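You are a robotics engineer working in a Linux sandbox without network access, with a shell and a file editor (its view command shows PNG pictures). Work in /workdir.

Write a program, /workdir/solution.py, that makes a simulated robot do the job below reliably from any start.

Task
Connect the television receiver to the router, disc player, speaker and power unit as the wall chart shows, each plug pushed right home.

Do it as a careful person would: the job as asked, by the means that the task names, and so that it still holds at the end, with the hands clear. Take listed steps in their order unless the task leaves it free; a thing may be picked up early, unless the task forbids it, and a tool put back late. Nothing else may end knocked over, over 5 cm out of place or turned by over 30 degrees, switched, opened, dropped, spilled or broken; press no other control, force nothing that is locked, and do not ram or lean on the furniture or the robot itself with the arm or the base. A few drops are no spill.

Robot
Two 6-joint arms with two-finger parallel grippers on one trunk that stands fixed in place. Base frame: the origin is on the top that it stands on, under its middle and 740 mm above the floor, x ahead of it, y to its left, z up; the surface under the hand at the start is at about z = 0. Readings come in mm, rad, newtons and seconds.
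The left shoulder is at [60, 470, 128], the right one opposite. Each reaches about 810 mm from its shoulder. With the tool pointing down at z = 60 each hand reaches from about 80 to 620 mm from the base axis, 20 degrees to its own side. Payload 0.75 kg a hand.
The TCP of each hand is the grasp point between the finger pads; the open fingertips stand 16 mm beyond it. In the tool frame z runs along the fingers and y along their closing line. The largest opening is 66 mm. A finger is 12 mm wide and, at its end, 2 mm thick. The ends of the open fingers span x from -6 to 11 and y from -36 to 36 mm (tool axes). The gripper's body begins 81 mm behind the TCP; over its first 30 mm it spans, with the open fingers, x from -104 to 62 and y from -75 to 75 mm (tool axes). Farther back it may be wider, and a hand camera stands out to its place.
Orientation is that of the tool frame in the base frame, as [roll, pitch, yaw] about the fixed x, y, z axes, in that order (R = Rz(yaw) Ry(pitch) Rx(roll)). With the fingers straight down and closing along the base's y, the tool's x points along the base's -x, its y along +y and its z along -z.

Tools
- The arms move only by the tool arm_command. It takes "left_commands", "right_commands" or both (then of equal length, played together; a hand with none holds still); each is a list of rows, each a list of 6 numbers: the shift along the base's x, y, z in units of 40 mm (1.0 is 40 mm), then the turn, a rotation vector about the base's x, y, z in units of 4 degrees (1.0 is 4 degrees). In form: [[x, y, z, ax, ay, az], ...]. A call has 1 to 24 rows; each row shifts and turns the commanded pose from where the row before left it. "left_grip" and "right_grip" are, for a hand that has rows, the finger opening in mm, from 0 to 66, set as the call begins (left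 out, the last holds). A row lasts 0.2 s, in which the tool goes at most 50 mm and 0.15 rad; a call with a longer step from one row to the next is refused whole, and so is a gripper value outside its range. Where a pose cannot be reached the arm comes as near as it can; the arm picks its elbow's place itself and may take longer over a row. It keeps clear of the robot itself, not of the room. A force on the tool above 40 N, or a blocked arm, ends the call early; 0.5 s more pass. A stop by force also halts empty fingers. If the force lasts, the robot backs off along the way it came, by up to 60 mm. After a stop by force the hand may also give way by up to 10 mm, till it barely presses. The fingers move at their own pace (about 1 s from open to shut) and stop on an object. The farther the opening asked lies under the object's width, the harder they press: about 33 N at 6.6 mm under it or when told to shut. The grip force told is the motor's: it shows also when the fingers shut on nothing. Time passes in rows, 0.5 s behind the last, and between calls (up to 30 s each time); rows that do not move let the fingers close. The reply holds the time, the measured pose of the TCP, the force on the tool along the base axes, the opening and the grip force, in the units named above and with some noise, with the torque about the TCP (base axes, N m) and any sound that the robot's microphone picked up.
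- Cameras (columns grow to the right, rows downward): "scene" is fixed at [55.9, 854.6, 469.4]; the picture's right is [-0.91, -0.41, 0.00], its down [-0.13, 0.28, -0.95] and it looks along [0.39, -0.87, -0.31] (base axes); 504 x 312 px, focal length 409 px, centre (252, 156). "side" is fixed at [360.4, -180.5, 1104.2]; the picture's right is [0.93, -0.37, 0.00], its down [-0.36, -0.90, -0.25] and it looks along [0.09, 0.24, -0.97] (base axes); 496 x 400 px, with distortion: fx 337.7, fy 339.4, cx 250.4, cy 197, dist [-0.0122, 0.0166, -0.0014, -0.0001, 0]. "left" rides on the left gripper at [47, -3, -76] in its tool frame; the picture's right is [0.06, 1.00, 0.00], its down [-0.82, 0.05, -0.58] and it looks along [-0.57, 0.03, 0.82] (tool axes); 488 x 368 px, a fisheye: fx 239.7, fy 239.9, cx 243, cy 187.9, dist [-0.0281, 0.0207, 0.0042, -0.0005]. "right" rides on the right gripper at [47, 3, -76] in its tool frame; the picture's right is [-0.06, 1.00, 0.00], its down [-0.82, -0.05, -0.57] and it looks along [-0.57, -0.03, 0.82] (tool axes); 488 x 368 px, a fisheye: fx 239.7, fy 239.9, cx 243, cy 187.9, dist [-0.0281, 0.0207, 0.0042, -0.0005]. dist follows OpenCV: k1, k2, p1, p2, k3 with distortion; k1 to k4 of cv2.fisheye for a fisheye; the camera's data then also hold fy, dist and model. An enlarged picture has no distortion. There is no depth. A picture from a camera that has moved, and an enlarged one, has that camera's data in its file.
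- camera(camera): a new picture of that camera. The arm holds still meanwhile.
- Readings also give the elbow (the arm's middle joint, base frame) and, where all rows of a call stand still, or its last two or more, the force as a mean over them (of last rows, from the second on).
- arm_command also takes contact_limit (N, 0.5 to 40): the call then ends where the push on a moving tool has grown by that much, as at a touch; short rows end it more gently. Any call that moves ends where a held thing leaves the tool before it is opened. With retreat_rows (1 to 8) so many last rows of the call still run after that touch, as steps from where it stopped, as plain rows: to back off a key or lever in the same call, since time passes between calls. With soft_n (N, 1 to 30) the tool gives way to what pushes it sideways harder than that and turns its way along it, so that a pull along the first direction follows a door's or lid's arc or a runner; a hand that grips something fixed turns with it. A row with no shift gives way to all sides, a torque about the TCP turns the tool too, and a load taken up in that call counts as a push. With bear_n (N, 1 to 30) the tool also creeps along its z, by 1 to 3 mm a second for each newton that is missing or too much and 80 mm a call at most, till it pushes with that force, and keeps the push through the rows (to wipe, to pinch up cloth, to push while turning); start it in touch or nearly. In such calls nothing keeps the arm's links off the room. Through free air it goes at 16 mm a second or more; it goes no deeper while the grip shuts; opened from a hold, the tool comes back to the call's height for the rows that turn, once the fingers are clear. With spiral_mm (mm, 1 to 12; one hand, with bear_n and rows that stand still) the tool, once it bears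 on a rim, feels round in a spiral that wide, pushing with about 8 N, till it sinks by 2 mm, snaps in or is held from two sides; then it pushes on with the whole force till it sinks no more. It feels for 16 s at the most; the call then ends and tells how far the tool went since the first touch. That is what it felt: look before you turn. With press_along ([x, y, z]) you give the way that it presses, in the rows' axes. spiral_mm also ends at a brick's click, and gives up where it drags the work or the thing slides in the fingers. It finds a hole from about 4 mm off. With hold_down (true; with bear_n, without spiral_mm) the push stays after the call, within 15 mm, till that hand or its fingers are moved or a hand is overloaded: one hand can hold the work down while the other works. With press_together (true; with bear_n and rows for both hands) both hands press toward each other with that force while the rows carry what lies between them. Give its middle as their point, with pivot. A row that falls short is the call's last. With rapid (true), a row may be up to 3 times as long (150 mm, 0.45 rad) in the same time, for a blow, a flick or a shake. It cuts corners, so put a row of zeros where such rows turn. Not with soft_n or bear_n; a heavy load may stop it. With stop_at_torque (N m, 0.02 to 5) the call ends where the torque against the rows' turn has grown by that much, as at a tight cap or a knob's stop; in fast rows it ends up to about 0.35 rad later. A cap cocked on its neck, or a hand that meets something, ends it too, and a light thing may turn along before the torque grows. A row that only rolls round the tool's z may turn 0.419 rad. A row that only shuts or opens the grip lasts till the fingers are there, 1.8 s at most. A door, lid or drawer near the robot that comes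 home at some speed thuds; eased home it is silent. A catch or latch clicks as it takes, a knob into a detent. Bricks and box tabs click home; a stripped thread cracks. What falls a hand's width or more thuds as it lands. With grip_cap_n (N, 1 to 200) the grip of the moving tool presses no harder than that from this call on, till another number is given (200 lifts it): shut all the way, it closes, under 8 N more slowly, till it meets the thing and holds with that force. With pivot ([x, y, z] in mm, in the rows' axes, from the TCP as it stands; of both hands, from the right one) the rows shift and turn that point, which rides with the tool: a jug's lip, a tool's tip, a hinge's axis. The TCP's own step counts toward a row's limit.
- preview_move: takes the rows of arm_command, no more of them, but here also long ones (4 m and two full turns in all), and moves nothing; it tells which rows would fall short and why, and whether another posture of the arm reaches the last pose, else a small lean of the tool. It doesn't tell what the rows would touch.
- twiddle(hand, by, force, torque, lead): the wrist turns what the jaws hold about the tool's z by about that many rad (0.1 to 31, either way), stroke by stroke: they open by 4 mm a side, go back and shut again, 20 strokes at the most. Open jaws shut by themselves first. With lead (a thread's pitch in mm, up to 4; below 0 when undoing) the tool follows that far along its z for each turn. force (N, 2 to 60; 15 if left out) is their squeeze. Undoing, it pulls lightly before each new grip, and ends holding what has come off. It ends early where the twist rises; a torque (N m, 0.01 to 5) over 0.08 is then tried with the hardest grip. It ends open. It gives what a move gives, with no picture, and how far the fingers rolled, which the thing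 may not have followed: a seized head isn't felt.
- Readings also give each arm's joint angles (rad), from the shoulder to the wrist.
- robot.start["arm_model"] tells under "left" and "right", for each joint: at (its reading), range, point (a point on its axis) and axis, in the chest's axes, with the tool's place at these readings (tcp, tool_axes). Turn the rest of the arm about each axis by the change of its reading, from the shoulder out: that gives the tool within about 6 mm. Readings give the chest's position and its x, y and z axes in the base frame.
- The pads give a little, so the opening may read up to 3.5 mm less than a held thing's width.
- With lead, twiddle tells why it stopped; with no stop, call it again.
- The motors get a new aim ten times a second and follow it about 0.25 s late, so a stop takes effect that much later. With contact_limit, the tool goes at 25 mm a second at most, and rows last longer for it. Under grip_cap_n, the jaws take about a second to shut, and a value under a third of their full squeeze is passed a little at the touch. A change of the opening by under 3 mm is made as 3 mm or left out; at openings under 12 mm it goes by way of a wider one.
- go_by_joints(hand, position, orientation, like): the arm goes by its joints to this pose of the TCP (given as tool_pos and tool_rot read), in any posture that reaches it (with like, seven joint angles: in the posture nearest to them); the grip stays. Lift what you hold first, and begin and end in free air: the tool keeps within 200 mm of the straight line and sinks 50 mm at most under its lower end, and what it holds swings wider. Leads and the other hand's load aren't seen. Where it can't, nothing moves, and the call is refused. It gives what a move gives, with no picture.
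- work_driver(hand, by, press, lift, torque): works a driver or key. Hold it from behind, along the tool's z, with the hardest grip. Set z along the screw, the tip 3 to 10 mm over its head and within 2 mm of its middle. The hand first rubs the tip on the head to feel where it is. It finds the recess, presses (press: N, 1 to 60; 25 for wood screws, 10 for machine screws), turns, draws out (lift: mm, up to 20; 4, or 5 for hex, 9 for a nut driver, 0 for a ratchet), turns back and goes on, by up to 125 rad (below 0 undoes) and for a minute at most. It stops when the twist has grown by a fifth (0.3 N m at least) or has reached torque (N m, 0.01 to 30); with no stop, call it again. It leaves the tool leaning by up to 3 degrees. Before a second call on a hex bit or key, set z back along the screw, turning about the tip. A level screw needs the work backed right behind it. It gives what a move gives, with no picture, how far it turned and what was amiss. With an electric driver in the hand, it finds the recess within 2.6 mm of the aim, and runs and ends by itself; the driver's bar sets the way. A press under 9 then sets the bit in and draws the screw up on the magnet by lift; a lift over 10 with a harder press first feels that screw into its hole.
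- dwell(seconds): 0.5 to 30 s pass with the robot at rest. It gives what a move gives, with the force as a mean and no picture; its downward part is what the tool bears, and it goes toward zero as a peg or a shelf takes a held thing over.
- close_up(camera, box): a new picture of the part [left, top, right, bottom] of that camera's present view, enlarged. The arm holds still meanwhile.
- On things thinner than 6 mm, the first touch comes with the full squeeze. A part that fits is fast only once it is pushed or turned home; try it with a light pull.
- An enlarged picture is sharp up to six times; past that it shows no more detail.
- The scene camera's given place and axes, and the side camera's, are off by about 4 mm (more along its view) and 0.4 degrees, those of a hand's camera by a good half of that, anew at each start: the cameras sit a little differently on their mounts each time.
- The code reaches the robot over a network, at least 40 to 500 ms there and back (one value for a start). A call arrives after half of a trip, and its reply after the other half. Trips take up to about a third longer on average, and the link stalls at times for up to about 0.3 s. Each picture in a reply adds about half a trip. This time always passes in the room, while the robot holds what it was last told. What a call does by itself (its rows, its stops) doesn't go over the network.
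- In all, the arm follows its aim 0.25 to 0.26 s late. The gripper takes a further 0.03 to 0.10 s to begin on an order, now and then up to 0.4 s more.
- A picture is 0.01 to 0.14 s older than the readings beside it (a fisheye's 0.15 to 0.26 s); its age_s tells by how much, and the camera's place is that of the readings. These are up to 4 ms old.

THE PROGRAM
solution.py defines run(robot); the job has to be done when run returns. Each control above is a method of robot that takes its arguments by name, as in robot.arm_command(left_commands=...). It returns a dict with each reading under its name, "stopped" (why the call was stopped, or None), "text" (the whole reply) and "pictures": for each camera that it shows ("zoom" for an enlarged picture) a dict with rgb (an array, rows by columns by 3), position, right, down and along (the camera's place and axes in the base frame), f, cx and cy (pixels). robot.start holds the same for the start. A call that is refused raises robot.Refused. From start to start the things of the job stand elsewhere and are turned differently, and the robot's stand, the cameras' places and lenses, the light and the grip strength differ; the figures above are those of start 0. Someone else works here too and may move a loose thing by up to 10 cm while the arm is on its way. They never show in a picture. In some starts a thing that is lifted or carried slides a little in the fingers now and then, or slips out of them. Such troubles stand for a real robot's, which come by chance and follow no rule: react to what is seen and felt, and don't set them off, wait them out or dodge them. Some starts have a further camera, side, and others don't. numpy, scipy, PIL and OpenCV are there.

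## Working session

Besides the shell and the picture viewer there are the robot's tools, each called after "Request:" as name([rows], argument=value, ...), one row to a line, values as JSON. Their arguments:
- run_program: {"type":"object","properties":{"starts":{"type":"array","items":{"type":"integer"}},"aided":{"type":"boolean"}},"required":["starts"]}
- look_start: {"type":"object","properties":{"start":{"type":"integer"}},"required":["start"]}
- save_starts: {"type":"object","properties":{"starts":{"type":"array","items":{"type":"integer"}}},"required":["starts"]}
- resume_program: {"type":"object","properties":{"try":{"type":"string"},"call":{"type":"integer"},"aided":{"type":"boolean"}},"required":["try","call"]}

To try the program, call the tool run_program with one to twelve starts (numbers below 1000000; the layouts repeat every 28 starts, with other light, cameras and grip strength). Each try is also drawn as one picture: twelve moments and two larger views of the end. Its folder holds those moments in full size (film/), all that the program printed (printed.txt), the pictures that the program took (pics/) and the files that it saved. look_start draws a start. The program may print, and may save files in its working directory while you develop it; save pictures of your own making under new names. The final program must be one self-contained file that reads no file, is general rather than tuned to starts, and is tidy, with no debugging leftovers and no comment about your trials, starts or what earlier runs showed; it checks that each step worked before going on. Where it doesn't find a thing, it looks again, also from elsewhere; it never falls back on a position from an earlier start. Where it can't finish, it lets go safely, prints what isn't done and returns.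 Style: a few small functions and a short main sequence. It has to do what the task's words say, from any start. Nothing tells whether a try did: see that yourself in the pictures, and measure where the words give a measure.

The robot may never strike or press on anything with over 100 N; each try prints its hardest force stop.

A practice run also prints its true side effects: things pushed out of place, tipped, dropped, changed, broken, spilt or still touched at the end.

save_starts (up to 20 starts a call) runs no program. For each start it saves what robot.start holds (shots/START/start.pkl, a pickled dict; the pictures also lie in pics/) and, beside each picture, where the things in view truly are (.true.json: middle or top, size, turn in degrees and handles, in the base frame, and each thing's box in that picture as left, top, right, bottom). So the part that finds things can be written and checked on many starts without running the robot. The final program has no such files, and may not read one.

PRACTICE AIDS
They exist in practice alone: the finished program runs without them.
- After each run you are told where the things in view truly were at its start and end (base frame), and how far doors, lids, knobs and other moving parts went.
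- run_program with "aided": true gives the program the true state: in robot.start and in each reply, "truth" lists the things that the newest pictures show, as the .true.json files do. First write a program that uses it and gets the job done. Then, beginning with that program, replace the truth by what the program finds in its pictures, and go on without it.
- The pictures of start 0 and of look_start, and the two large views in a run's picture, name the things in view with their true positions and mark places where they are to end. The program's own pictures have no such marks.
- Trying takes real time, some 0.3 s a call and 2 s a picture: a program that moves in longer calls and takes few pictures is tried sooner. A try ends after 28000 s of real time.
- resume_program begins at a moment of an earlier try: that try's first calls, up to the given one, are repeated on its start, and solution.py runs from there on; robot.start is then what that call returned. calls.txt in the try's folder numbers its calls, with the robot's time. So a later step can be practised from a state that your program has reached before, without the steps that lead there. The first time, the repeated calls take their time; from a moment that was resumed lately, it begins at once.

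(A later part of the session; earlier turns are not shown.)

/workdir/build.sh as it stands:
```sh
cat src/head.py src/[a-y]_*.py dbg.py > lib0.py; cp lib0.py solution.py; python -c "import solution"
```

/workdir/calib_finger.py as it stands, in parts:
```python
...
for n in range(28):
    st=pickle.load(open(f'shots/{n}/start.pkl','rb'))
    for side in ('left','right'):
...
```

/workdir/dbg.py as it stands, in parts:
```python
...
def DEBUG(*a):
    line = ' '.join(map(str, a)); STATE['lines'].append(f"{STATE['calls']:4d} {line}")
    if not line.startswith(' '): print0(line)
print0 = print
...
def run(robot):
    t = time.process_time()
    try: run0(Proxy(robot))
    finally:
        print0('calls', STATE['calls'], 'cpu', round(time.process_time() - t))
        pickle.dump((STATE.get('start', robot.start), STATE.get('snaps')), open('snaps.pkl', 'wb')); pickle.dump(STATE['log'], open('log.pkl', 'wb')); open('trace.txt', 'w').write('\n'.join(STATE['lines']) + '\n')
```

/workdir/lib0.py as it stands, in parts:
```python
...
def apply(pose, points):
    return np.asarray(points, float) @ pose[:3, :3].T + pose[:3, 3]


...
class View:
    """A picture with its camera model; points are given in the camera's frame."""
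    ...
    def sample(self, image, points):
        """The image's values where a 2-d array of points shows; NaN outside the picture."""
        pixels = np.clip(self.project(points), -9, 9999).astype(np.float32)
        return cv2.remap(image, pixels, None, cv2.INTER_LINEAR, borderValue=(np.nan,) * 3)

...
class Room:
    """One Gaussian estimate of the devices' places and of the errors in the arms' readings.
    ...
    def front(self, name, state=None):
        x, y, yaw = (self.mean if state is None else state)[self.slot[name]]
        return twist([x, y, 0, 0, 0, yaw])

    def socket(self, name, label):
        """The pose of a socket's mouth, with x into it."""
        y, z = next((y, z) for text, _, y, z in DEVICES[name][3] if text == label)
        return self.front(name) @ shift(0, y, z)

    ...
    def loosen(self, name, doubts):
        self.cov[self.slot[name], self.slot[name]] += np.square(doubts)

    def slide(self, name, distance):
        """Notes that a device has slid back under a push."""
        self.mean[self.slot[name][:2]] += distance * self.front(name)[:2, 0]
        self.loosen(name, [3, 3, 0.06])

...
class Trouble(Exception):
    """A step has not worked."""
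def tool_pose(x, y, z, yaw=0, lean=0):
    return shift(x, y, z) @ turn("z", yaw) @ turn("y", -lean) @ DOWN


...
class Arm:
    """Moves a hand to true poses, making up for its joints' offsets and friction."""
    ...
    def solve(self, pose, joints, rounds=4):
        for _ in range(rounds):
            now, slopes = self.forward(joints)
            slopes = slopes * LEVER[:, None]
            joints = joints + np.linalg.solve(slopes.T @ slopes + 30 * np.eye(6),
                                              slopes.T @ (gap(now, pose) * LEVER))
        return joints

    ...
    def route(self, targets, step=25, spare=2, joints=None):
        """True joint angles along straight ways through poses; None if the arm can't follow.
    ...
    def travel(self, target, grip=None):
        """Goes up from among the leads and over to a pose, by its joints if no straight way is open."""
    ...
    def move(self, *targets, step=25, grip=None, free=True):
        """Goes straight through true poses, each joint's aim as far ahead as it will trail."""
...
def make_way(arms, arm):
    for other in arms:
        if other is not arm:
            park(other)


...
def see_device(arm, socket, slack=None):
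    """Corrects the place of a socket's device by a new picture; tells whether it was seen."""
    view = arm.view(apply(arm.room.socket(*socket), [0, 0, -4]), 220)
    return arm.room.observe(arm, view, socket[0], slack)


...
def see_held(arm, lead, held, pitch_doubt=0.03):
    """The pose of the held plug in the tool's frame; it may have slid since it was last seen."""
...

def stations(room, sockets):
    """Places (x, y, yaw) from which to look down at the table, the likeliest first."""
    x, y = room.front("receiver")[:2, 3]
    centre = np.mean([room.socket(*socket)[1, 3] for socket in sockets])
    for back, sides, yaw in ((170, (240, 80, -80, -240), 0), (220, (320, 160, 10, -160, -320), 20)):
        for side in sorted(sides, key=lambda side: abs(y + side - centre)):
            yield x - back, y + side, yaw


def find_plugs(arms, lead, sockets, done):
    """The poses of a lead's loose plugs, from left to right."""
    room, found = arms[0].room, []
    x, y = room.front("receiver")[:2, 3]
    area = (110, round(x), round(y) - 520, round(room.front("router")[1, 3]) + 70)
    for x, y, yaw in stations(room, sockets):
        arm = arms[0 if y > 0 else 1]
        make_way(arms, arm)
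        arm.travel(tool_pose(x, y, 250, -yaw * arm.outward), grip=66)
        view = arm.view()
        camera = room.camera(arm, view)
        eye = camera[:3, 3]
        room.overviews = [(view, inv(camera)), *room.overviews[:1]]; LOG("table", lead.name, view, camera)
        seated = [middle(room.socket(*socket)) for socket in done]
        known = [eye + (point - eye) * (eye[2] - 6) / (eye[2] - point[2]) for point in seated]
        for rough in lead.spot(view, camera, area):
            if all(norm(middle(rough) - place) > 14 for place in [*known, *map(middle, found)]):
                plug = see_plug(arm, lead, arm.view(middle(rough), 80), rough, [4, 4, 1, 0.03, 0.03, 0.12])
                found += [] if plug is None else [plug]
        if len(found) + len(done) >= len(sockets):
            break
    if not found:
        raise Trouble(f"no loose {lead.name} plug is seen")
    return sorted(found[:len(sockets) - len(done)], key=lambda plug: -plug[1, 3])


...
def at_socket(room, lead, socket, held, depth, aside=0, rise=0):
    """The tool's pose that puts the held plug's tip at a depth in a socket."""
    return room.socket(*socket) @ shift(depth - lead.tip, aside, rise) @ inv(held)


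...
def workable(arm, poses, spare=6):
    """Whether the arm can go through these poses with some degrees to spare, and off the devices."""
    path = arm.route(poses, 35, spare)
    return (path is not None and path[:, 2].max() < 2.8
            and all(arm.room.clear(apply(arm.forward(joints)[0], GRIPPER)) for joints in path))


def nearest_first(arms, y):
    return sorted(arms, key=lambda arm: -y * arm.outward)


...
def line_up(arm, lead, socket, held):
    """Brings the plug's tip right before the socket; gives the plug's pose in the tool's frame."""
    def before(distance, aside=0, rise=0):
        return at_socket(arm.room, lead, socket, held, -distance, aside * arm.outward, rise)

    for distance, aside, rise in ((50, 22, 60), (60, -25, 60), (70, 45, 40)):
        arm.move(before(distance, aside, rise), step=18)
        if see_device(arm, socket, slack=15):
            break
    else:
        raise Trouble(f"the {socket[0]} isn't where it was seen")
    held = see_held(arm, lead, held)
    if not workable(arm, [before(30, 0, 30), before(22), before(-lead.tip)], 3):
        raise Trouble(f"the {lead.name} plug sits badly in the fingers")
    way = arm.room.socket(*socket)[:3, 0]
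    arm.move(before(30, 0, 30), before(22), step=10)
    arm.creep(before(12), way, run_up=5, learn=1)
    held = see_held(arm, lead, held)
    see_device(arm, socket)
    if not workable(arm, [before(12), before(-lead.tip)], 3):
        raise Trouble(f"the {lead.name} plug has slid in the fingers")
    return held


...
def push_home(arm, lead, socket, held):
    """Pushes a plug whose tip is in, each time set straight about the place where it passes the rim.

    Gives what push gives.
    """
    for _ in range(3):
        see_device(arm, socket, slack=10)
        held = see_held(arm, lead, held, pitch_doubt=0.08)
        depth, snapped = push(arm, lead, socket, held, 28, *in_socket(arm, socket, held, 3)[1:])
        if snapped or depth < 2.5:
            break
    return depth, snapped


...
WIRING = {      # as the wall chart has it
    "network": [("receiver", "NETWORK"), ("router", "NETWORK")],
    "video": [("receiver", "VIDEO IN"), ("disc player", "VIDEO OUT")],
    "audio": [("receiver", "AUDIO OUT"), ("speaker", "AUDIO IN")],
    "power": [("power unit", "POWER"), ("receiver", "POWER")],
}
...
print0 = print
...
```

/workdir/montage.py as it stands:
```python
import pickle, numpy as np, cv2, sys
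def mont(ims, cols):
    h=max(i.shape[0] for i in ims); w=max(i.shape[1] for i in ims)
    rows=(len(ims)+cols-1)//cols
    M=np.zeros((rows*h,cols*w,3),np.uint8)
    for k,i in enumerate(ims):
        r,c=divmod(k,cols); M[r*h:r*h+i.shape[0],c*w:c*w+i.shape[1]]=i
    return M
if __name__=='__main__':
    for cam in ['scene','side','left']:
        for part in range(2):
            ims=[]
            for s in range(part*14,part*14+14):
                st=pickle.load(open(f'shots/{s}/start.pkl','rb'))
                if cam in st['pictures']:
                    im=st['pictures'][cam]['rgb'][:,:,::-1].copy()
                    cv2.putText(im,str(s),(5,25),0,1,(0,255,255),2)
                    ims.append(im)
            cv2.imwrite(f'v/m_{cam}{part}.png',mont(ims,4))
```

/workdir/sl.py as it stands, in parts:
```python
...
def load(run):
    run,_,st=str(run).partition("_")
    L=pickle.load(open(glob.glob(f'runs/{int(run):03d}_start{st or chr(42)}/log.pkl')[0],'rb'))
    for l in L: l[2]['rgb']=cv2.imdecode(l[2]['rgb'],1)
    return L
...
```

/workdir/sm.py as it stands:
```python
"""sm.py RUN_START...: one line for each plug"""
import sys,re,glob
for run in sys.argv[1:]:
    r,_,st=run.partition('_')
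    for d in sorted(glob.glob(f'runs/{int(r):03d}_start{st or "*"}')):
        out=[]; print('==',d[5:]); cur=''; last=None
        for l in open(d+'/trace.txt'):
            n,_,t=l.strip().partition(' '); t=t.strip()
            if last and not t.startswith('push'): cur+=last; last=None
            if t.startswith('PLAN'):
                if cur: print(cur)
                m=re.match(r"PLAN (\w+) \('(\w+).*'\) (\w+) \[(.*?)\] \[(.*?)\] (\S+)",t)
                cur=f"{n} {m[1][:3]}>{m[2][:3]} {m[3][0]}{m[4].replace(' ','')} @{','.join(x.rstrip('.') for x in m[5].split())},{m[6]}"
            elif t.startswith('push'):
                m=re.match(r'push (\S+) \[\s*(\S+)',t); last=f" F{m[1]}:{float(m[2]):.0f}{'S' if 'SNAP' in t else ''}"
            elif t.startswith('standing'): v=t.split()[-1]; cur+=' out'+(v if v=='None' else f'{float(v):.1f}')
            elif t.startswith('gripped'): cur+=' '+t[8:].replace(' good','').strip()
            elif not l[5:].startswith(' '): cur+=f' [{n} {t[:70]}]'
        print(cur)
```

View /workdir/v/a.png

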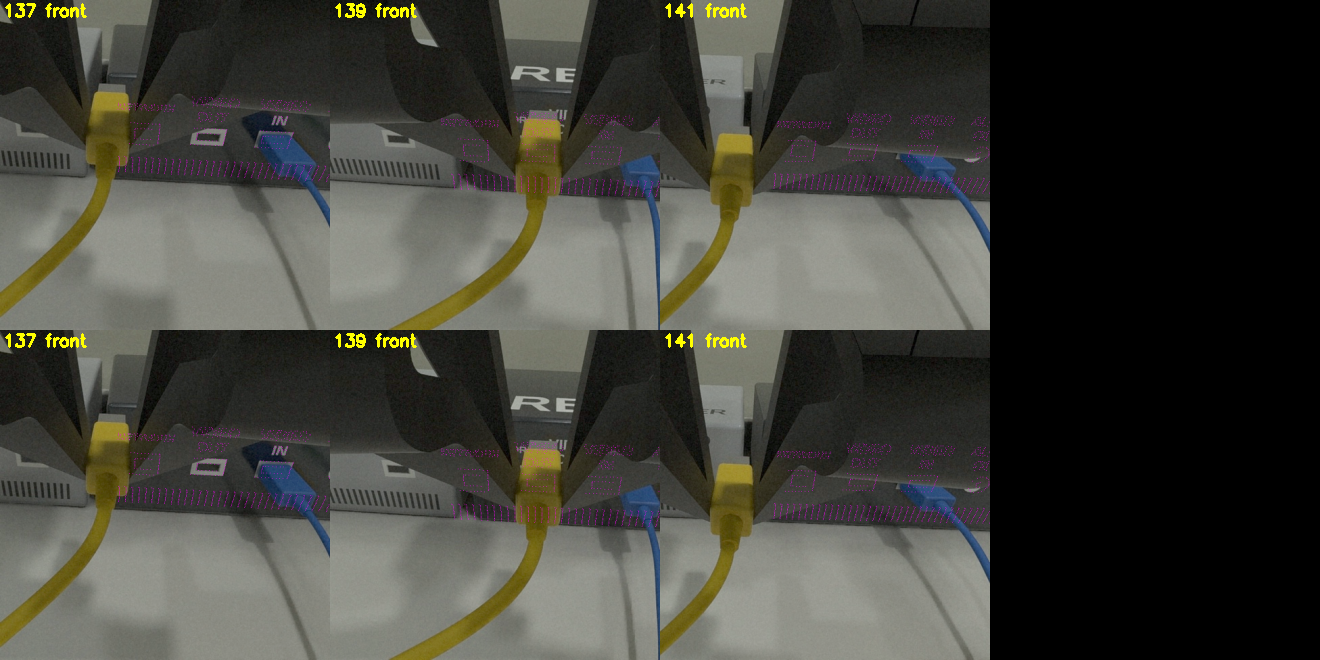

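```bash
cd /workdir; python sl.py 33_6 320 361 held plug
```

```text
(no output)
```

View /workdir/v/a.png

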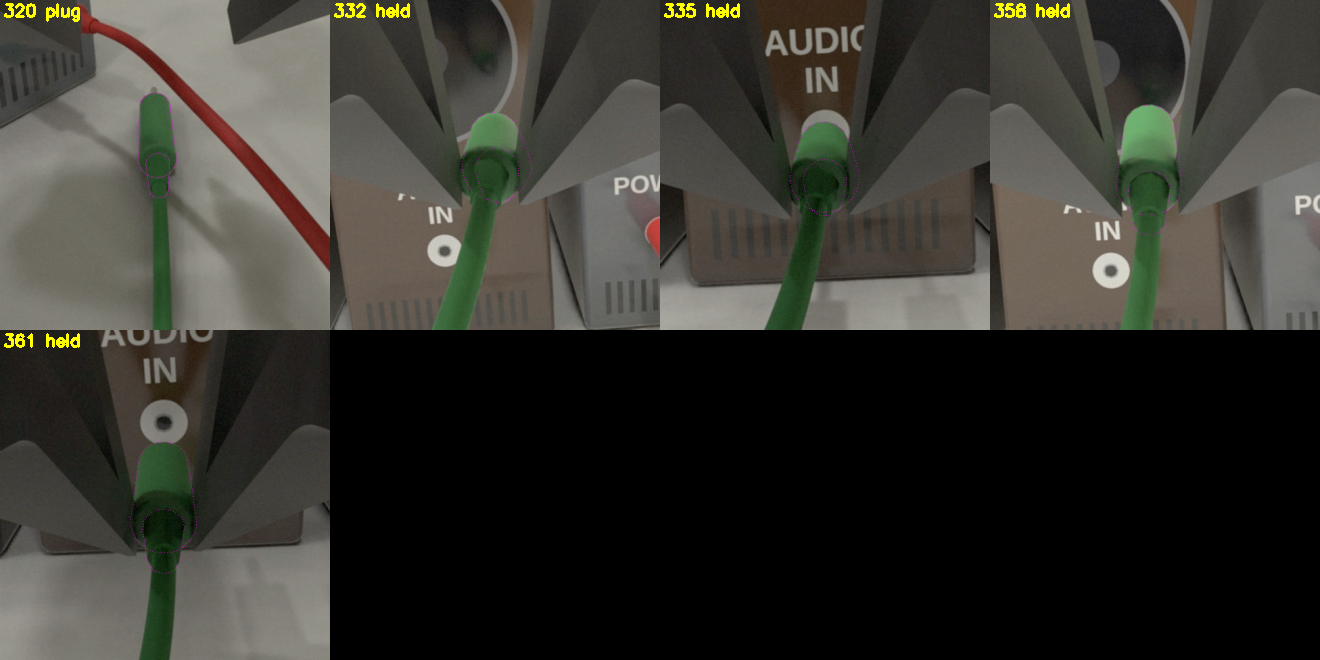

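```bash
cd /workdir; cat > ed.py <<'E'
def sub(p, a, b):
    p='src/'+p+'.py'; s=open(p).read(); assert s.count(a)==1, (p, a, s.count(a)); open(p,'w').write(s.replace(a,b))
def between(p, a, z, b):
    p='src/'+p+'.py'; s=open(p).read(); i=s.index(a); j=s.index(z,i) if z else len(s); open(p,'w').write(s[:i]+b+s[j:])
E
python - <<'E'
from ed import *
sub('e_room',"self.loosen(name, [3, 3, 0.06])","self.loosen(name, [3, 1.5, 0.06])")
sub('i_hand',"see_device(arm, socket, slack=10)","see_device(arm, socket, slack=0)")
between('i_hand',"    def before(distance","    held = see_held(arm, lead, held)\n    if not workable(arm, [before(30",'''    def before(distance, rise=0):
        return at_socket(arm.room, lead, socket, held, -distance, 0, rise)

    for y, z, lean in ((22, 70, 40), (40, 85, 44), (-15, 80, 34), (22, 110, 27)):
        lookout = arm.room.socket(*socket) @ tool_pose(-77 - lead.tip, y * arm.outward, z, 0, lean)
        if workable(arm, [lookout], 3):
            arm.move(lookout, step=18)
            if see_device(arm, socket, slack=15):
                break
    else:
        raise Trouble(f"the {socket[0]} isn't where it was seen")
''')
s=open('src/i_hand.py').read().replace("before(30, 0, 30)","before(30, 30)"); open('src/i_hand.py','w').write(s)
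between('g_look',"def stations(","def find_plugs(",'''def stations(arms, sockets):
    """Arms with poses from which to look down at the table, the likeliest first."""
    room = arms[0].room
    x, y = room.front("receiver")[:2, 3]
    centre = np.mean([room.socket(*socket)[1, 3] for socket in sockets])
    for back, sides, yaw in ((170, (240, 80, -80, -240), 0), (220, (320, 160, 10, -160, -320), 20)):
        for side in sorted(sides, key=lambda side: abs(y + side - centre)):
            for arm, (z, lean) in itertools.product(nearest_first(arms, y + side), ((250, 0), (230, 10))):
                pose = tool_pose(x - back, y + side, z, -yaw * arm.outward, lean)
                if arm.route([pose], spare=5, joints=arm.home) is not None:
                    yield arm, pose
                    break


''')
sub('g_look','''    for x, y, yaw in stations(room, sockets):
        arm = arms[0 if y > 0 else 1]
        make_way(arms, arm)
        arm.travel(tool_pose(x, y, 250, -yaw * arm.outward), grip=66)
''','''    for arm, station in stations(arms, sockets):
        make_way(arms, arm)
        arm.travel(station, grip=66)
''')
E
sh build.sh; python - <<'E'
import pickle
from lib0 import *
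class F:
    def __init__(s, st): s.start = st
st=pickle.load(open('shots/4/start.pkl','rb')); room=Room(); arms=[Arm(F(st),s,room) for s in('left','right')]
print0(np.degrees(arms[0].limits).round())
for x0 in (449,499):
  for y0 in (5,-45,-95):
    room.mean[36:38]=x0,y0
    print0(x0,y0,[(a.side[0],*p[:3,3].round().astype(int).tolist()[1:]) for a,p in stations(arms,WIRING['video'])])
a=arms[1]; print0(np.degrees(a.solve(tool_pose(329,-16,250),a.home,20)))
E
```

```text
[[-175.  175.]
 [-104.   70.]
 [   2.  178.]
 [-175.  175.]
 [-105.  126.]
 [-175.  175.]]
449 5 [('l', 85, 250), ('l', 245, 250), ('r', -75, 250), ('r', -235, 250), ('l', 165, 250), ('l', 15, 250), ('l', 325, 250), ('r', -155, 250), ('r', -315, 250)]
449 -45 [('l', 35, 250), ('l', 195, 250), ('r', -125, 250), ('r', -285, 250), ('l', 115, 250), ('r', -35, 250), ('l', 275, 250), ('r', -205, 250), ('r', -365, 250)]
449 -95 [('r', -15, 250), ('l', 145, 250), ('r', -175, 250), ('r', -335, 250), ('l', 65, 250), ('r', -85, 250), ('l', 225, 250), ('r', -255, 250), ('r', -415, 250)]
499 5 [('l', 85, 250), ('l', 245, 250), ('r', -75, 250), ('r', -235, 250), ('l', 165, 250), ('l', 15, 250), ('l', 325, 250), ('r', -155, 250), ('r', -315, 250)]
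499 -45 [('l', 35, 250), ('l', 195, 250), ('r', -125, 250), ('r', -285, 250), ('l', 115, 250), ('r', -35, 250), ('l', 275, 250), ('r', -205, 250), ('r', -365, 250)]
499 -95 [('r', -15, 230), ('l', 145, 250), ('r', -175, 250), ('r', -335, 250), ('l', 65, 250), ('r', -85, 250), ('l', 225, 250), ('r', -255, 250), ('r', -415, 250)]
[ 59.34  51.16   3.62   0.05 125.13  59.31]
```

Request:
run_program(starts=[32,36,39,41,46,47], aided=true)

```text
start 32: the program ran to its end; ended at 3181 s after 1545 calls; force stops 0; side effects: none; picture: runs/034_start32/film.png
truly, at the start (base frame, mm): network lead middle [207.0, -43.0, 4.0]; network plug middle [326.0, -28.0, 7.0], turned -111.0 degrees; network plug middle [311.0, -123.0, 7.0], turned -108.0 degrees; video lead middle [227.0, 111.0, 3.0]; video plug middle [365.0, 132.0, 6.0], turned -93.0 degrees; video plug middle [305.0, 26.0, 6.0], turned -107.0 degrees; audio lead middle [305.0, -318.0, 3.0]; audio plug middle [430.0, -295.0, 6.0], turned -104.0 degrees; audio plug middle [406.0, -396.0, 6.0], turned -104.0 degrees; power lead middle [279.0, -115.0, 3.0]; power plug middle [396.0, -69.0, 7.0], turned -93.0 degrees; power plug middle [390.0, -173.0, 7.0], turned -93.0 degrees; speaker middle [574.0, -292.0, 85.0], turned -90.0 degrees; disc player middle [574.0, 138.0, 43.0], turned -90.0 degrees; receiver middle [574.0, -95.0, 45.0], turned -90.0 degrees; router middle [574.0, 262.0, 80.0], turned -90.0 degrees
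truly, at the end (base frame, mm): network lead middle [334.0, 220.0, 13.0]; network plug middle [485.0, 262.0, 45.0], turned -90.0 degrees; network plug middle [374.0, 87.0, 7.0], turned -130.0 degrees; video lead middle [415.0, 43.0, 30.0]; video plug middle [483.0, -68.0, 46.0], turned -102.0 degrees; video plug middle [353.0, -31.0, 6.0], turned -175.0 degrees; audio lead middle [377.0, -205.0, 22.0]; audio plug middle [486.0, -118.0, 45.0], turned -90.0 degrees; audio plug middle [487.0, -291.0, 45.0], turned -90.0 degrees; power lead middle [379.0, -303.0, 21.0]; power plug middle [484.0, -208.0, 45.0], turned -90.0 degrees; power plug middle [483.0, -388.0, 45.0], turned -94.0 degrees; copper-ended battery middle [295.0, 375.0, 13.0], turned -90.0 degrees; copper-ended battery middle [340.0, 375.0, 13.0], turned -90.0 degrees; battery rest middle [355.0, 375.0, 9.0], turned -90.0 degrees; battery lid middle [405.0, 375.0, 18.0], turned -90.0 degrees
isn't seen in the hand
trouble: the network plug isn't seen in the hand
trouble: the network plug isn't where it was seen
trouble: the network plug isn't where it was seen
trouble: the network plug isn't where it was seen
trouble: the network plug isn't where it was seen
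trouble: the video plug isn't where it was seen
trouble: the video plug isn't where it was seen
trouble: the video plug isn't where it was seen
trouble: the video plug isn't where it was seen
trouble: the video plug isn't where it was seen
trouble: the video plug isn't where it was seen
trouble: the video plug isn't where it was seen
relay power crowded
trouble: the right arm can't reach [ 293. -186.   71.]
trouble: the power plug isn't seen in the hand
relay video reach
trouble: the right arm can't reach [335. -10.  94.]
relay video reach
relay video reach
relay video reach
trouble: the network plug isn't where it was seen
trouble: the network plug isn't where it was seen
trouble: the network plug isn't where it was seen
trouble: the network plug isn't where it was seen
trouble: the network plug isn't where it was seen
trouble: the network plug isn't where it was seen
trouble: the network plug isn't where it was seen
relay video reach
relay video reach
relay video reach
by joints
! heard: thud
relay video reach
by joints
! heard: thud
relay video reach
by joints
relay video reach
relay video reach
by joints
! stopped in row 5 (right hand): the arm was blocked; the commanded pose is now the measured one
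trouble: the right arm stopped in row 5 (right hand): the arm was blocked; the commanded pose is now the measured one
! heard: pop
trouble: the network plug isn't where it was seen
trouble: the network plug isn't where it was seen
trouble: the network plug isn't where it was seen
trouble: the network plug isn't where it was seen
trouble: the network plug isn't where it was seen
trouble: the network plug isn't where it was seen
relay network crowded
trouble: the video plug isn't where it was seen
trouble: the video plug isn't where it was seen
trouble: the video plug isn't where it was seen
trouble: the video plug isn't where it was seen
trouble: the video plug isn't where it was seen
trouble: the video plug isn't where it was seen
trouble: the video plug isn't where it was seen
not done: the network plug isn't home in NETWORK of the receiver
not done: the video plug isn't home in VIDEO IN of the receiver
not done: the video plug isn't home in VIDEO OUT of the disc player
calls 1545 cpu 209

start 36: the program ran to its end; ended at 882 s after 475 calls; force stops 0; side effects: none; picture: runs/034_start36/film.png
truly, at the start (base frame, mm): network lead middle [318.0, -50.0, 3.0]; network plug middle [398.0, 49.0, 7.0], turned -63.0 degrees; network plug middle [445.0, -44.0, 7.0], turned -64.0 degrees; video lead middle [297.0, 331.0, 3.0]; video plug middle [417.0, 365.0, 6.0], turned -99.0 degrees; video plug middle [401.0, 262.0, 6.0], turned -99.0 degrees; audio lead middle [190.0, -192.0, 3.0]; audio plug middle [295.0, -118.0, 7.0], turned -79.0 degrees; audio plug middle [313.0, -222.0, 6.0], turned -79.0 degrees; power lead middle [305.0, -129.0, 4.0]; power plug middle [425.0, -94.0, 7.0], turned -98.0 degrees; power plug middle [412.0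, -196.0, 7.0], turned -97.0 degrees; speaker middle [574.0, -192.0, 85.0], turned -90.0 degrees; receiver middle [574.0, 5.0, 45.0], turned -90.0 degrees; disc player middle [574.0, 238.0, 43.0], turned -90.0 degrees; power unit middle [550.0, -285.0, 45.0], turned -89.0 degrees
truly, at the end (base frame, mm): network lead middle [386.0, 239.0, 23.0]; network plug middle [484.0, 367.0, 45.0], turned -81.0 degrees; network plug middle [486.0, 118.0, 45.0], turned -92.0 degrees; video lead middle [377.0, 111.0, 21.0]; video plug middle [484.0, 197.0, 45.0], turned -90.0 degrees; video plug middle [484.0, 28.0, 45.0], turned -90.0 degrees; audio lead middle [377.0, -104.0, 23.0]; audio plug middle [487.0, -17.0, 45.0], turned -90.0 degrees; audio plug middle [487.0, -191.0, 45.0], turned -90.0 degrees; power lead middle [377.0, -196.0, 23.0]; power plug middle [485.0, -107.0, 46.0], turned -90.0 degrees; power plug middle [483.0, -288.0, 45.0], turned -90.0 degrees; copper-ended battery middle [295.0, 475.0, 13.0], turned -90.0 degrees; copper-ended battery middle [340.0, 475.0, 13.0], turned -90.0 degrees; battery rest middle [355.0, 475.0, 9.0], turned -90.0 degrees; battery lid middle [405.0, 475.0, 18.0], turned -90.0 degrees
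relay network crowded
calls 475 cpu 35

start 39: the program ran to its end; ended at 983 s after 661 calls; force stops 0; side effects: none; picture: runs/034_start39/film.png
truly, at the start (base frame, mm): network lead middle [214.0, 60.0, 3.0]; network plug middle [340.0, 68.0, 7.0], turned -111.0 degrees; network plug middle [304.0, -29.0, 7.0], turned -111.0 degrees; video lead middle [215.0, 254.0, 3.0]; video plug middle [322.0, 320.0, 6.0], turned -83.0 degrees; video plug middle [334.0, 217.0, 6.0], turned -83.0 degrees; audio lead middle [322.0, -241.0, 3.0]; audio plug middle [411.0, -150.0, 6.0], turned -69.0 degrees; audio plug middle [449.0, -247.0, 6.0], turned -69.0 degrees; power lead middle [321.0, 18.0, 7.0]; power plug middle [424.0, 76.0, 7.0], turned -81.0 degrees; power plug middle [440.0, -27.0, 7.0], turned -81.0 degrees; speaker middle [574.0, -192.0, 85.0], turned -90.0 degrees; disc player middle [574.0, 238.0, 43.0], turned -90.0 degrees; receiver middle [574.0, 5.0, 45.0], turned -90.0 degrees; router middle [550.0, 368.0, 80.0], turned -92.0 degrees
truly, at the end (base frame, mm): network lead middle [397.0, 219.0, 30.0]; network plug middle [486.0, 364.0, 45.0], turned -86.0 degrees; network plug middle [486.0, 118.0, 45.0], turned -90.0 degrees; video lead middle [377.0, 105.0, 22.0]; video plug middle [484.0, 197.0, 45.0], turned -88.0 degrees; video plug middle [484.0, 28.0, 45.0], turned -90.0 degrees; audio lead middle [377.0, -105.0, 23.0]; audio plug middle [486.0, -17.0, 45.0], turned -91.0 degrees; audio plug middle [487.0, -193.0, 45.0], turned -90.0 degrees; power lead middle [438.0, -108.0, 22.0]; power plug middle [373.0, 57.0, 17.0], turned -130.0 degrees; power plug middle [484.0, -281.0, 45.0], turned 87.0 degrees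; copper-ended battery middle [295.0, 475.0, 13.0], turned -90.0 degrees; copper-ended battery middle [340.0, 475.0, 13.0], turned -90.0 degrees; battery rest middle [355.0, 475.0, 9.0], turned -90.0 degrees; battery lid middle [405.0, 475.0, 18.0], turned -90.0 degrees
relay network crowded
relay power reach
trouble: there is no way to grip the power plug
trouble: there is no way to grip the power plug
trouble: there is no way to grip the power plug
trouble: there is no way to grip the power plug
trouble: there is no way to grip the power plug
trouble: there is no way to grip the power plug
trouble: there is no way to grip the power plug
trouble: there is no way to grip the power plug
trouble: there is no way to grip the power plug
trouble: there is no way to grip the power plug
trouble: there is no way to grip the power plug
trouble: there is no way to grip the power plug
trouble: there is no way to grip the power plug
trouble: there is no way to grip the power plug
trouble: there is no way to grip the power plug
trouble: there is no way to grip the power plug
trouble: there is no way to grip the power plug
trouble: there is no way to grip the power plug
trouble: there is no way to grip the power plug
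trouble: there is no way to grip the power plug
trouble: there is no way to grip the power plug
not done: the power plug isn't home in POWER of the receiver
calls 661 cpu 110

start 41: the program ran to its end; ended at 2792 s after 1507 calls; force stops 0; side effects: none; picture: runs/034_start41/film.png
truly, at the start (base frame, mm): network lead middle [251.0, -9.0, 3.0]; network plug middle [376.0, 13.0, 7.0], turned -104.0 degrees; network plug middle [351.0, -88.0, 7.0], turned -104.0 degrees; video lead middle [280.0, 303.0, 3.0]; video plug middle [403.0, 279.0, 6.0], turned -125.0 degrees; video plug middle [343.0, 194.0, 6.0], turned -125.0 degrees; audio lead middle [291.0, -353.0, 3.0]; audio plug middle [384.0, -265.0, 6.0], turned -71.0 degrees; audio plug middle [418.0, -364.0, 6.0], turned -71.0 degrees; power lead middle [246.0, -52.0, 4.0]; power plug middle [370.0, -36.0, 7.0], turned -108.0 degrees; power plug middle [339.0, -136.0, 7.0], turned -107.0 degrees; disc player middle [574.0, 188.0, 43.0], turned -90.0 degrees; speaker middle [574.0, -242.0, 85.0], turned -90.0 degrees; receiver middle [574.0, -45.0, 45.0], turned -90.0 degrees; router middle [574.0, 312.0, 80.0], turned -90.0 degrees
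truly, at the end (base frame, mm): network lead middle [415.0, 151.0, 34.0]; network plug middle [486.0, 310.0, 45.0], turned -85.0 degrees; network plug middle [486.0, 68.0, 45.0], turned -90.0 degrees; video lead middle [387.0, 89.0, 23.0]; video plug middle [484.0, 147.0, 46.0], turned -90.0 degrees; video plug middle [484.0, -21.0, 45.0], turned -92.0 degrees; audio lead middle [376.0, -154.0, 24.0]; audio plug middle [485.0, -67.0, 45.0], turned -90.0 degrees; audio plug middle [486.0, -242.0, 45.0], turned -90.0 degrees; power lead middle [411.0, -155.0, 33.0]; power plug middle [401.0, 49.0, 17.0], turned -35.0 degrees; power plug middle [484.0, -332.0, 45.0], turned -92.0 degrees; copper-ended battery middle [295.0, 425.0, 13.0], turned -90.0 degrees; copper-ended battery middle [340.0, 425.0, 13.0], turned -90.0 degrees; battery rest middle [355.0, 425.0, 9.0], turned -90.0 degrees; battery lid middle [405.0, 425.0, 18.0], turned -90.0 degrees
relay network crowded
relay power reach
trouble: the audio plug sits badly in the fingers
trouble: no loose power plug is seen
trouble: no loose power plug is seen
trouble: there is no way to grip the power plug
trouble: there is no way to grip the power plug
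trouble: there is no way to grip the power plug
trouble: there is no way to grip the power plug
trouble: no loose power plug is seen
trouble: no loose network plug is seen
trouble: no loose network plug is seen
trouble: no loose network plug is seen
trouble: no loose network plug is seen
trouble: no loose network plug is seen
trouble: no loose network plug is seen
trouble: no loose network plug is seen
trouble: there is no way to grip the power plug
trouble: no loose power plug is seen
trouble: no loose power plug is seen
trouble: there is no way to grip the power plug
trouble: there is no way to grip the power plug
trouble: no loose power plug is seen
trouble: no loose power plug is seen
trouble: no loose network plug is seen
trouble: no loose network plug is seen
trouble: no loose network plug is seen
trouble: no loose network plug is seen
trouble: no loose network plug is seen
trouble: there is no way to grip the network plug
trouble: no loose network plug is seen
trouble: no loose power plug is seen
trouble: no loose power plug is seen
trouble: there is no way to grip the power plug
trouble: no loose power plug is seen
trouble: no loose power plug is seen
trouble: there is no way to grip the power plug
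trouble: there is no way to grip the power plug
not done: the network plug isn't home in NETWORK of the router
not done: the power plug isn't home in POWER of the receiver
calls 1507 cpu 279

start 46: the program ran to its end; ended at 720 s after 455 calls; force stops 0; side effects: none; picture: runs/034_start46/film.png
truly, at the start (base frame, mm): network lead middle [211.0, 58.0, 3.0]; network plug middle [336.0, 81.0, 7.0], turned -104.0 degrees; network plug middle [311.0, -20.0, 7.0], turned -104.0 degrees; video lead middle [320.0, 361.0, 3.0]; video plug middle [441.0, 394.0, 6.0], turned -99.0 degrees; video plug middle [424.0, 292.0, 6.0], turned -99.0 degrees; audio lead middle [241.0, -201.0, 3.0]; audio plug middle [366.0, -171.0, 6.0], turned -95.0 degrees; audio plug middle [347.0, -270.0, 6.0], turned -100.0 degrees; power lead middle [310.0, -193.0, 4.0]; power plug middle [377.0, -87.0, 7.0], turned -57.0 degrees; power plug middle [434.0, -173.0, 7.0], turned -59.0 degrees; speaker middle [574.0, -192.0, 85.0], turned -90.0 degrees; receiver middle [574.0, 5.0, 45.0], turned -90.0 degrees; disc player middle [574.0, 238.0, 43.0], turned -90.0 degrees; router middle [574.0, 362.0, 80.0], turned -90.0 degrees
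truly, at the end (base frame, mm): network lead middle [387.0, 241.0, 25.0]; network plug middle [486.0, 362.0, 45.0], turned -90.0 degrees; network plug middle [486.0, 118.0, 45.0], turned -90.0 degrees; video lead middle [378.0, 126.0, 23.0]; video plug middle [483.0, 199.0, 46.0], turned -91.0 degrees; video plug middle [484.0, 28.0, 44.0], turned -91.0 degrees; audio lead middle [380.0, -106.0, 18.0]; audio plug middle [486.0, -17.0, 45.0], turned -90.0 degrees; audio plug middle [486.0, -192.0, 45.0], turned -90.0 degrees; power lead middle [380.0, -206.0, 24.0]; power plug middle [485.0, -107.0, 45.0], turned -90.0 degrees; power plug middle [484.0, -282.0, 45.0], turned -90.0 degrees; copper-ended battery middle [295.0, 475.0, 13.0], turned -90.0 degrees; copper-ended battery middle [340.0, 475.0, 13.0], turned -90.0 degrees; battery rest middle [355.0, 475.0, 9.0], turned -90.0 degrees; battery lid middle [405.0, 475.0, 18.0], turned -90.0 degrees
relay network crowded
trouble: the power plug isn't seen in the hand
calls 455 cpu 37

start 47: the program ran to its end; ended at 840 s after 527 calls; force stops 0; side effects: none; picture: runs/034_start47/film.png
truly, at the start (base frame, mm): network lead middle [292.0, 63.0, 3.0]; network plug middle [367.0, 165.0, 7.0], turned -61.0 degrees; network plug middle [418.0, 75.0, 7.0], turned -60.0 degrees; video lead middle [301.0, 305.0, 3.0]; video plug middle [391.0, 392.0, 6.0], turned -71.0 degrees; video plug middle [426.0, 294.0, 6.0], turned -71.0 degrees; audio lead middle [231.0, -124.0, 3.0]; audio plug middle [337.0, -52.0, 6.0], turned -80.0 degrees; audio plug middle [355.0, -155.0, 6.0], turned -80.0 degrees; power lead middle [325.0, -120.0, 4.0]; power plug middle [436.0, -55.0, 7.0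], turned -88.0 degrees; power plug middle [440.0, -159.0, 7.0], turned -88.0 degrees; speaker middle [574.0, -192.0, 85.0], turned -90.0 degrees; receiver middle [574.0, 5.0, 45.0], turned -90.0 degrees; disc player middle [574.0, 238.0, 43.0], turned -90.0 degrees; power unit middle [541.0, -306.0, 45.0], turned -107.0 degrees
truly, at the end (base frame, mm): network lead middle [387.0, 215.0, 21.0]; network plug middle [483.0, 346.0, 45.0], turned -82.0 degrees; network plug middle [486.0, 117.0, 45.0], turned -90.0 degrees; video lead middle [376.0, 111.0, 21.0]; video plug middle [483.0, 197.0, 44.0], turned -90.0 degrees; video plug middle [484.0, 27.0, 45.0], turned -90.0 degrees; audio lead middle [377.0, -105.0, 22.0]; audio plug middle [486.0, -18.0, 45.0], turned -90.0 degrees; audio plug middle [486.0, -192.0, 45.0], turned -90.0 degrees; power lead middle [377.0, -205.0, 24.0]; power plug middle [484.0, -108.0, 46.0], turned -88.0 degrees; power plug middle [481.0, -304.0, 45.0], turned -103.0 degrees; copper-ended battery middle [295.0, 475.0, 13.0], turned -90.0 degrees; copper-ended battery middle [340.0, 475.0, 13.0], turned -90.0 degrees; battery rest middle [355.0, 475.0, 9.0], turned -90.0 degrees; battery lid middle [405.0, 475.0, 18.0], turned -90.0 degrees
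relay video crowded
relay video crowded
! heard: pop
SURPRISE power unit 372
SURPRISE router 717
calls 527 cpu 45
```

```bash
cd /workdir; sed -i "s/    if not line.startswith(' '): print0(line)/    if line.startswith('not done'): print0(line)/; s/print0('calls', STATE\['calls'\], 'cpu'/print0('troubles', sum('trouble' in l for l in STATE['lines']), 'relays', sum('relay' in l for l in STATE['lines']), 'calls', STATE['calls'], 'cpu'/" dbg.py; python sm.py 34_39 | cut -c1-150 | head -14; python sm.py 34_41 | cut -c1-150| head -16; python sm.py 34_32 | cut -c1-170 | head -8; cat maps.py | head -30; python maps.py 34_39:0:520
```

```text
== 034_start39
23 vid>rec l40 @347,219,6 18.9 F9:4 F12:8S out0.5
69 net>rou l34 @350,65,-21 12.8 POOR [80 relay network crowded]
89 net>rou l40 @369,233,4 12.9 F7:31 F9:12S out-0.6
144 net>rec l40 @305,60,-77 12.8 F9:8 F12:12S out0.2
190 vid>dis l40 @397,389,78 19.0 COVERED F9:4 F12:10S out-0.0
238 pow>pow r20,180 @324,84,-117 11.2 POOR [249 relay power reach]
263 pow>pow r40 @321,-215,-63 11.7 F9:6 F9:9S out0.6
324 aud>spe r40 @455,-243,22 10.9 COVERED F9:8 F21:14S out-0.3
373 aud>rec r40 @421,-144,-4 11.1 COVERED F7:9 F9:13S out0.4 [421 trouble: there is no way to grip the power plug] [429 trouble: there is no way to gr
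== 034_start41
23 vid>rec l27 @358,192,-34 18.9 F9:2 F21:7S out0.7
74 net>rou l40 @393,16,-14 12.9 POOR [85 relay network crowded]
94 net>rou l40 @366,294,41 12.9 F7:13S out-0.1
135 net>rec l40 @326,5,-85 12.9 F9:8 F12:13S out-0.3
184 vid>dis l40 @424,348,65 18.9 COVERED F9:6 F12:10S out-0.0
232 pow>pow r20,0 @337,-93,-70 11.7 [243 relay power reach]
253 pow>pow r40 @353,-201,-56 11.7 F9:14S out0.2
294 aud>rec r40 @402,-253,20 10.8 F9:10 F12:12S out1.2
342 aud>spe r40 @424,-344,-55 11.0 [362 trouble: the audio plug sits badly in the fingers]
370 aud>spe r40 @368,-242,-44 11.0 F6:14S out-0.2 [433 trouble: no loose power plug is seen] [463 trouble: no loose power plug is seen] [478 trouble: 
== 034_start32
22 vid>rec r40 @323,20,-18 18.9 F9:0 F9:4 F18:9S out1.3
80 net>rou l40 @341,-35,-22 12.7 [100 trouble: the network plug isn't seen in the hand]
110 net>rou l40 @372,229,10 12.7 [130 trouble: the network plug isn't seen in the hand]
140 net>rou l40 @370,314,31 13.0 COVERED F9:8 F9:11S out0.3
187 net>rec l40 @303,-65,-96 [191 trouble: the network plug isn't where it was seen]
197 net>rec l40 @303,-65,-96 [200 trouble: the network plug isn't where it was seen]
206 net>rec l40 @303,-66,-96 [209 trouble: the network plug isn't where it was seen]
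from sl import *
def rect(l, S=.62):
    v=View(l[2]); cam=l[4]
    xs,ys=np.meshgrid(np.arange(520,120,-1/S),np.arange(cam[1,3]+250,cam[1,3]-250,-1/S),indexing='ij')
    im=np.nan_to_num(v.sample(v.rgb,apply(inv(cam),np.stack([xs,ys,0*xs+5],-1))))
    im=(255*(np.clip(im[:,:,::-1]/np.percentile(im,97)*.85,0,1))**.8).astype(np.uint8).copy()
    cv2.putText(im,f'{l[3]} {l[1]} y{cam[1,3]:.0f}',(3,im.shape[0]-6),0,.45,(0,255,255),1); return im
if __name__=='__main__':
    ims=[]
    for a in sys.argv[1:]:
        run,*rng=a.split(':'); lo,hi=map(int,rng) if rng else (0,9999)
        ims+=[rect(l) for l in load(run) if l[0]=='table' and lo<=l[3]<=hi]
    cv2.imwrite('v/a.png',mont(ims[:30],5))
```

View /workdir/v/a.png

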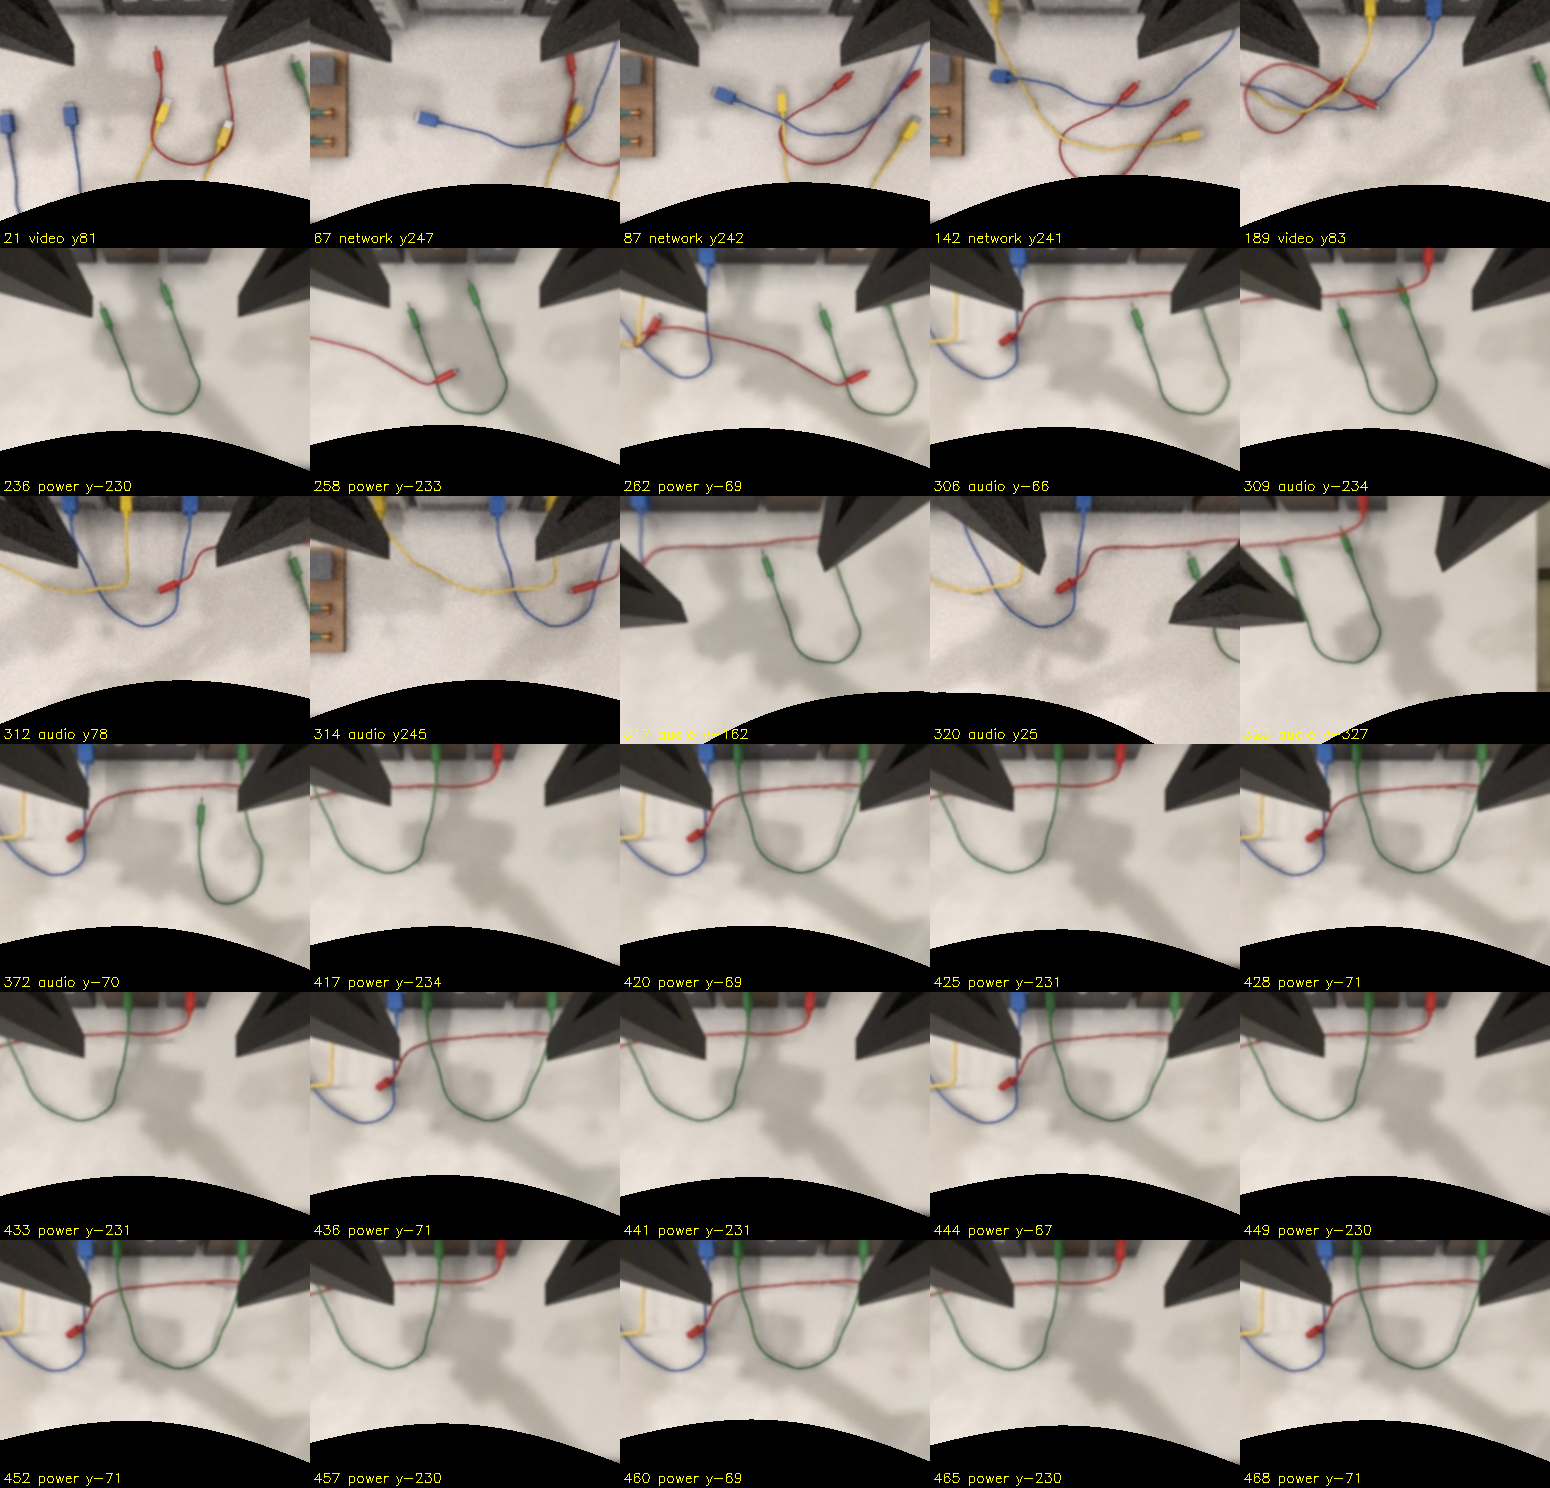

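```bash
cd /workdir; cat > startmaps.py <<'E'
import pickle,sys
from lib0 import *
from montage import mont
ims=[]; S=0.8
for n in map(int,sys.argv[1:]):
    st=pickle.load(open(f'shots/{n}/start.pkl','rb'))
    xs,ys=np.meshgrid(np.arange(450,120,-1/S),np.arange(260,-380,-1/S),indexing='ij'); P=np.stack([xs,ys,0*xs+5],-1)
    parts=[]
    for side in ('left','right'):
        v=View(st['pictures'][side]); im=np.nan_to_num(v.sample(v.rgb/v.white.astype(np.float32),apply(inv(v.pose),P))); parts.append(im/np.percentile(im,90)*.75)
    im=np.where((ys>10)[...,None],parts[0],parts[1])
    im=(255*np.clip(im[:,:,::-1],0,1)**.8).astype(np.uint8).copy(); cv2.putText(im,str(n),(3,20),0,.7,(0,255,255),2); ims.append(im)
cv2.imwrite('v/a.png',mont(ims,3))
E
python startmaps.py 4 6 7 8 11 13 18 19 23 24 25 5
```

```text
(no output)
```

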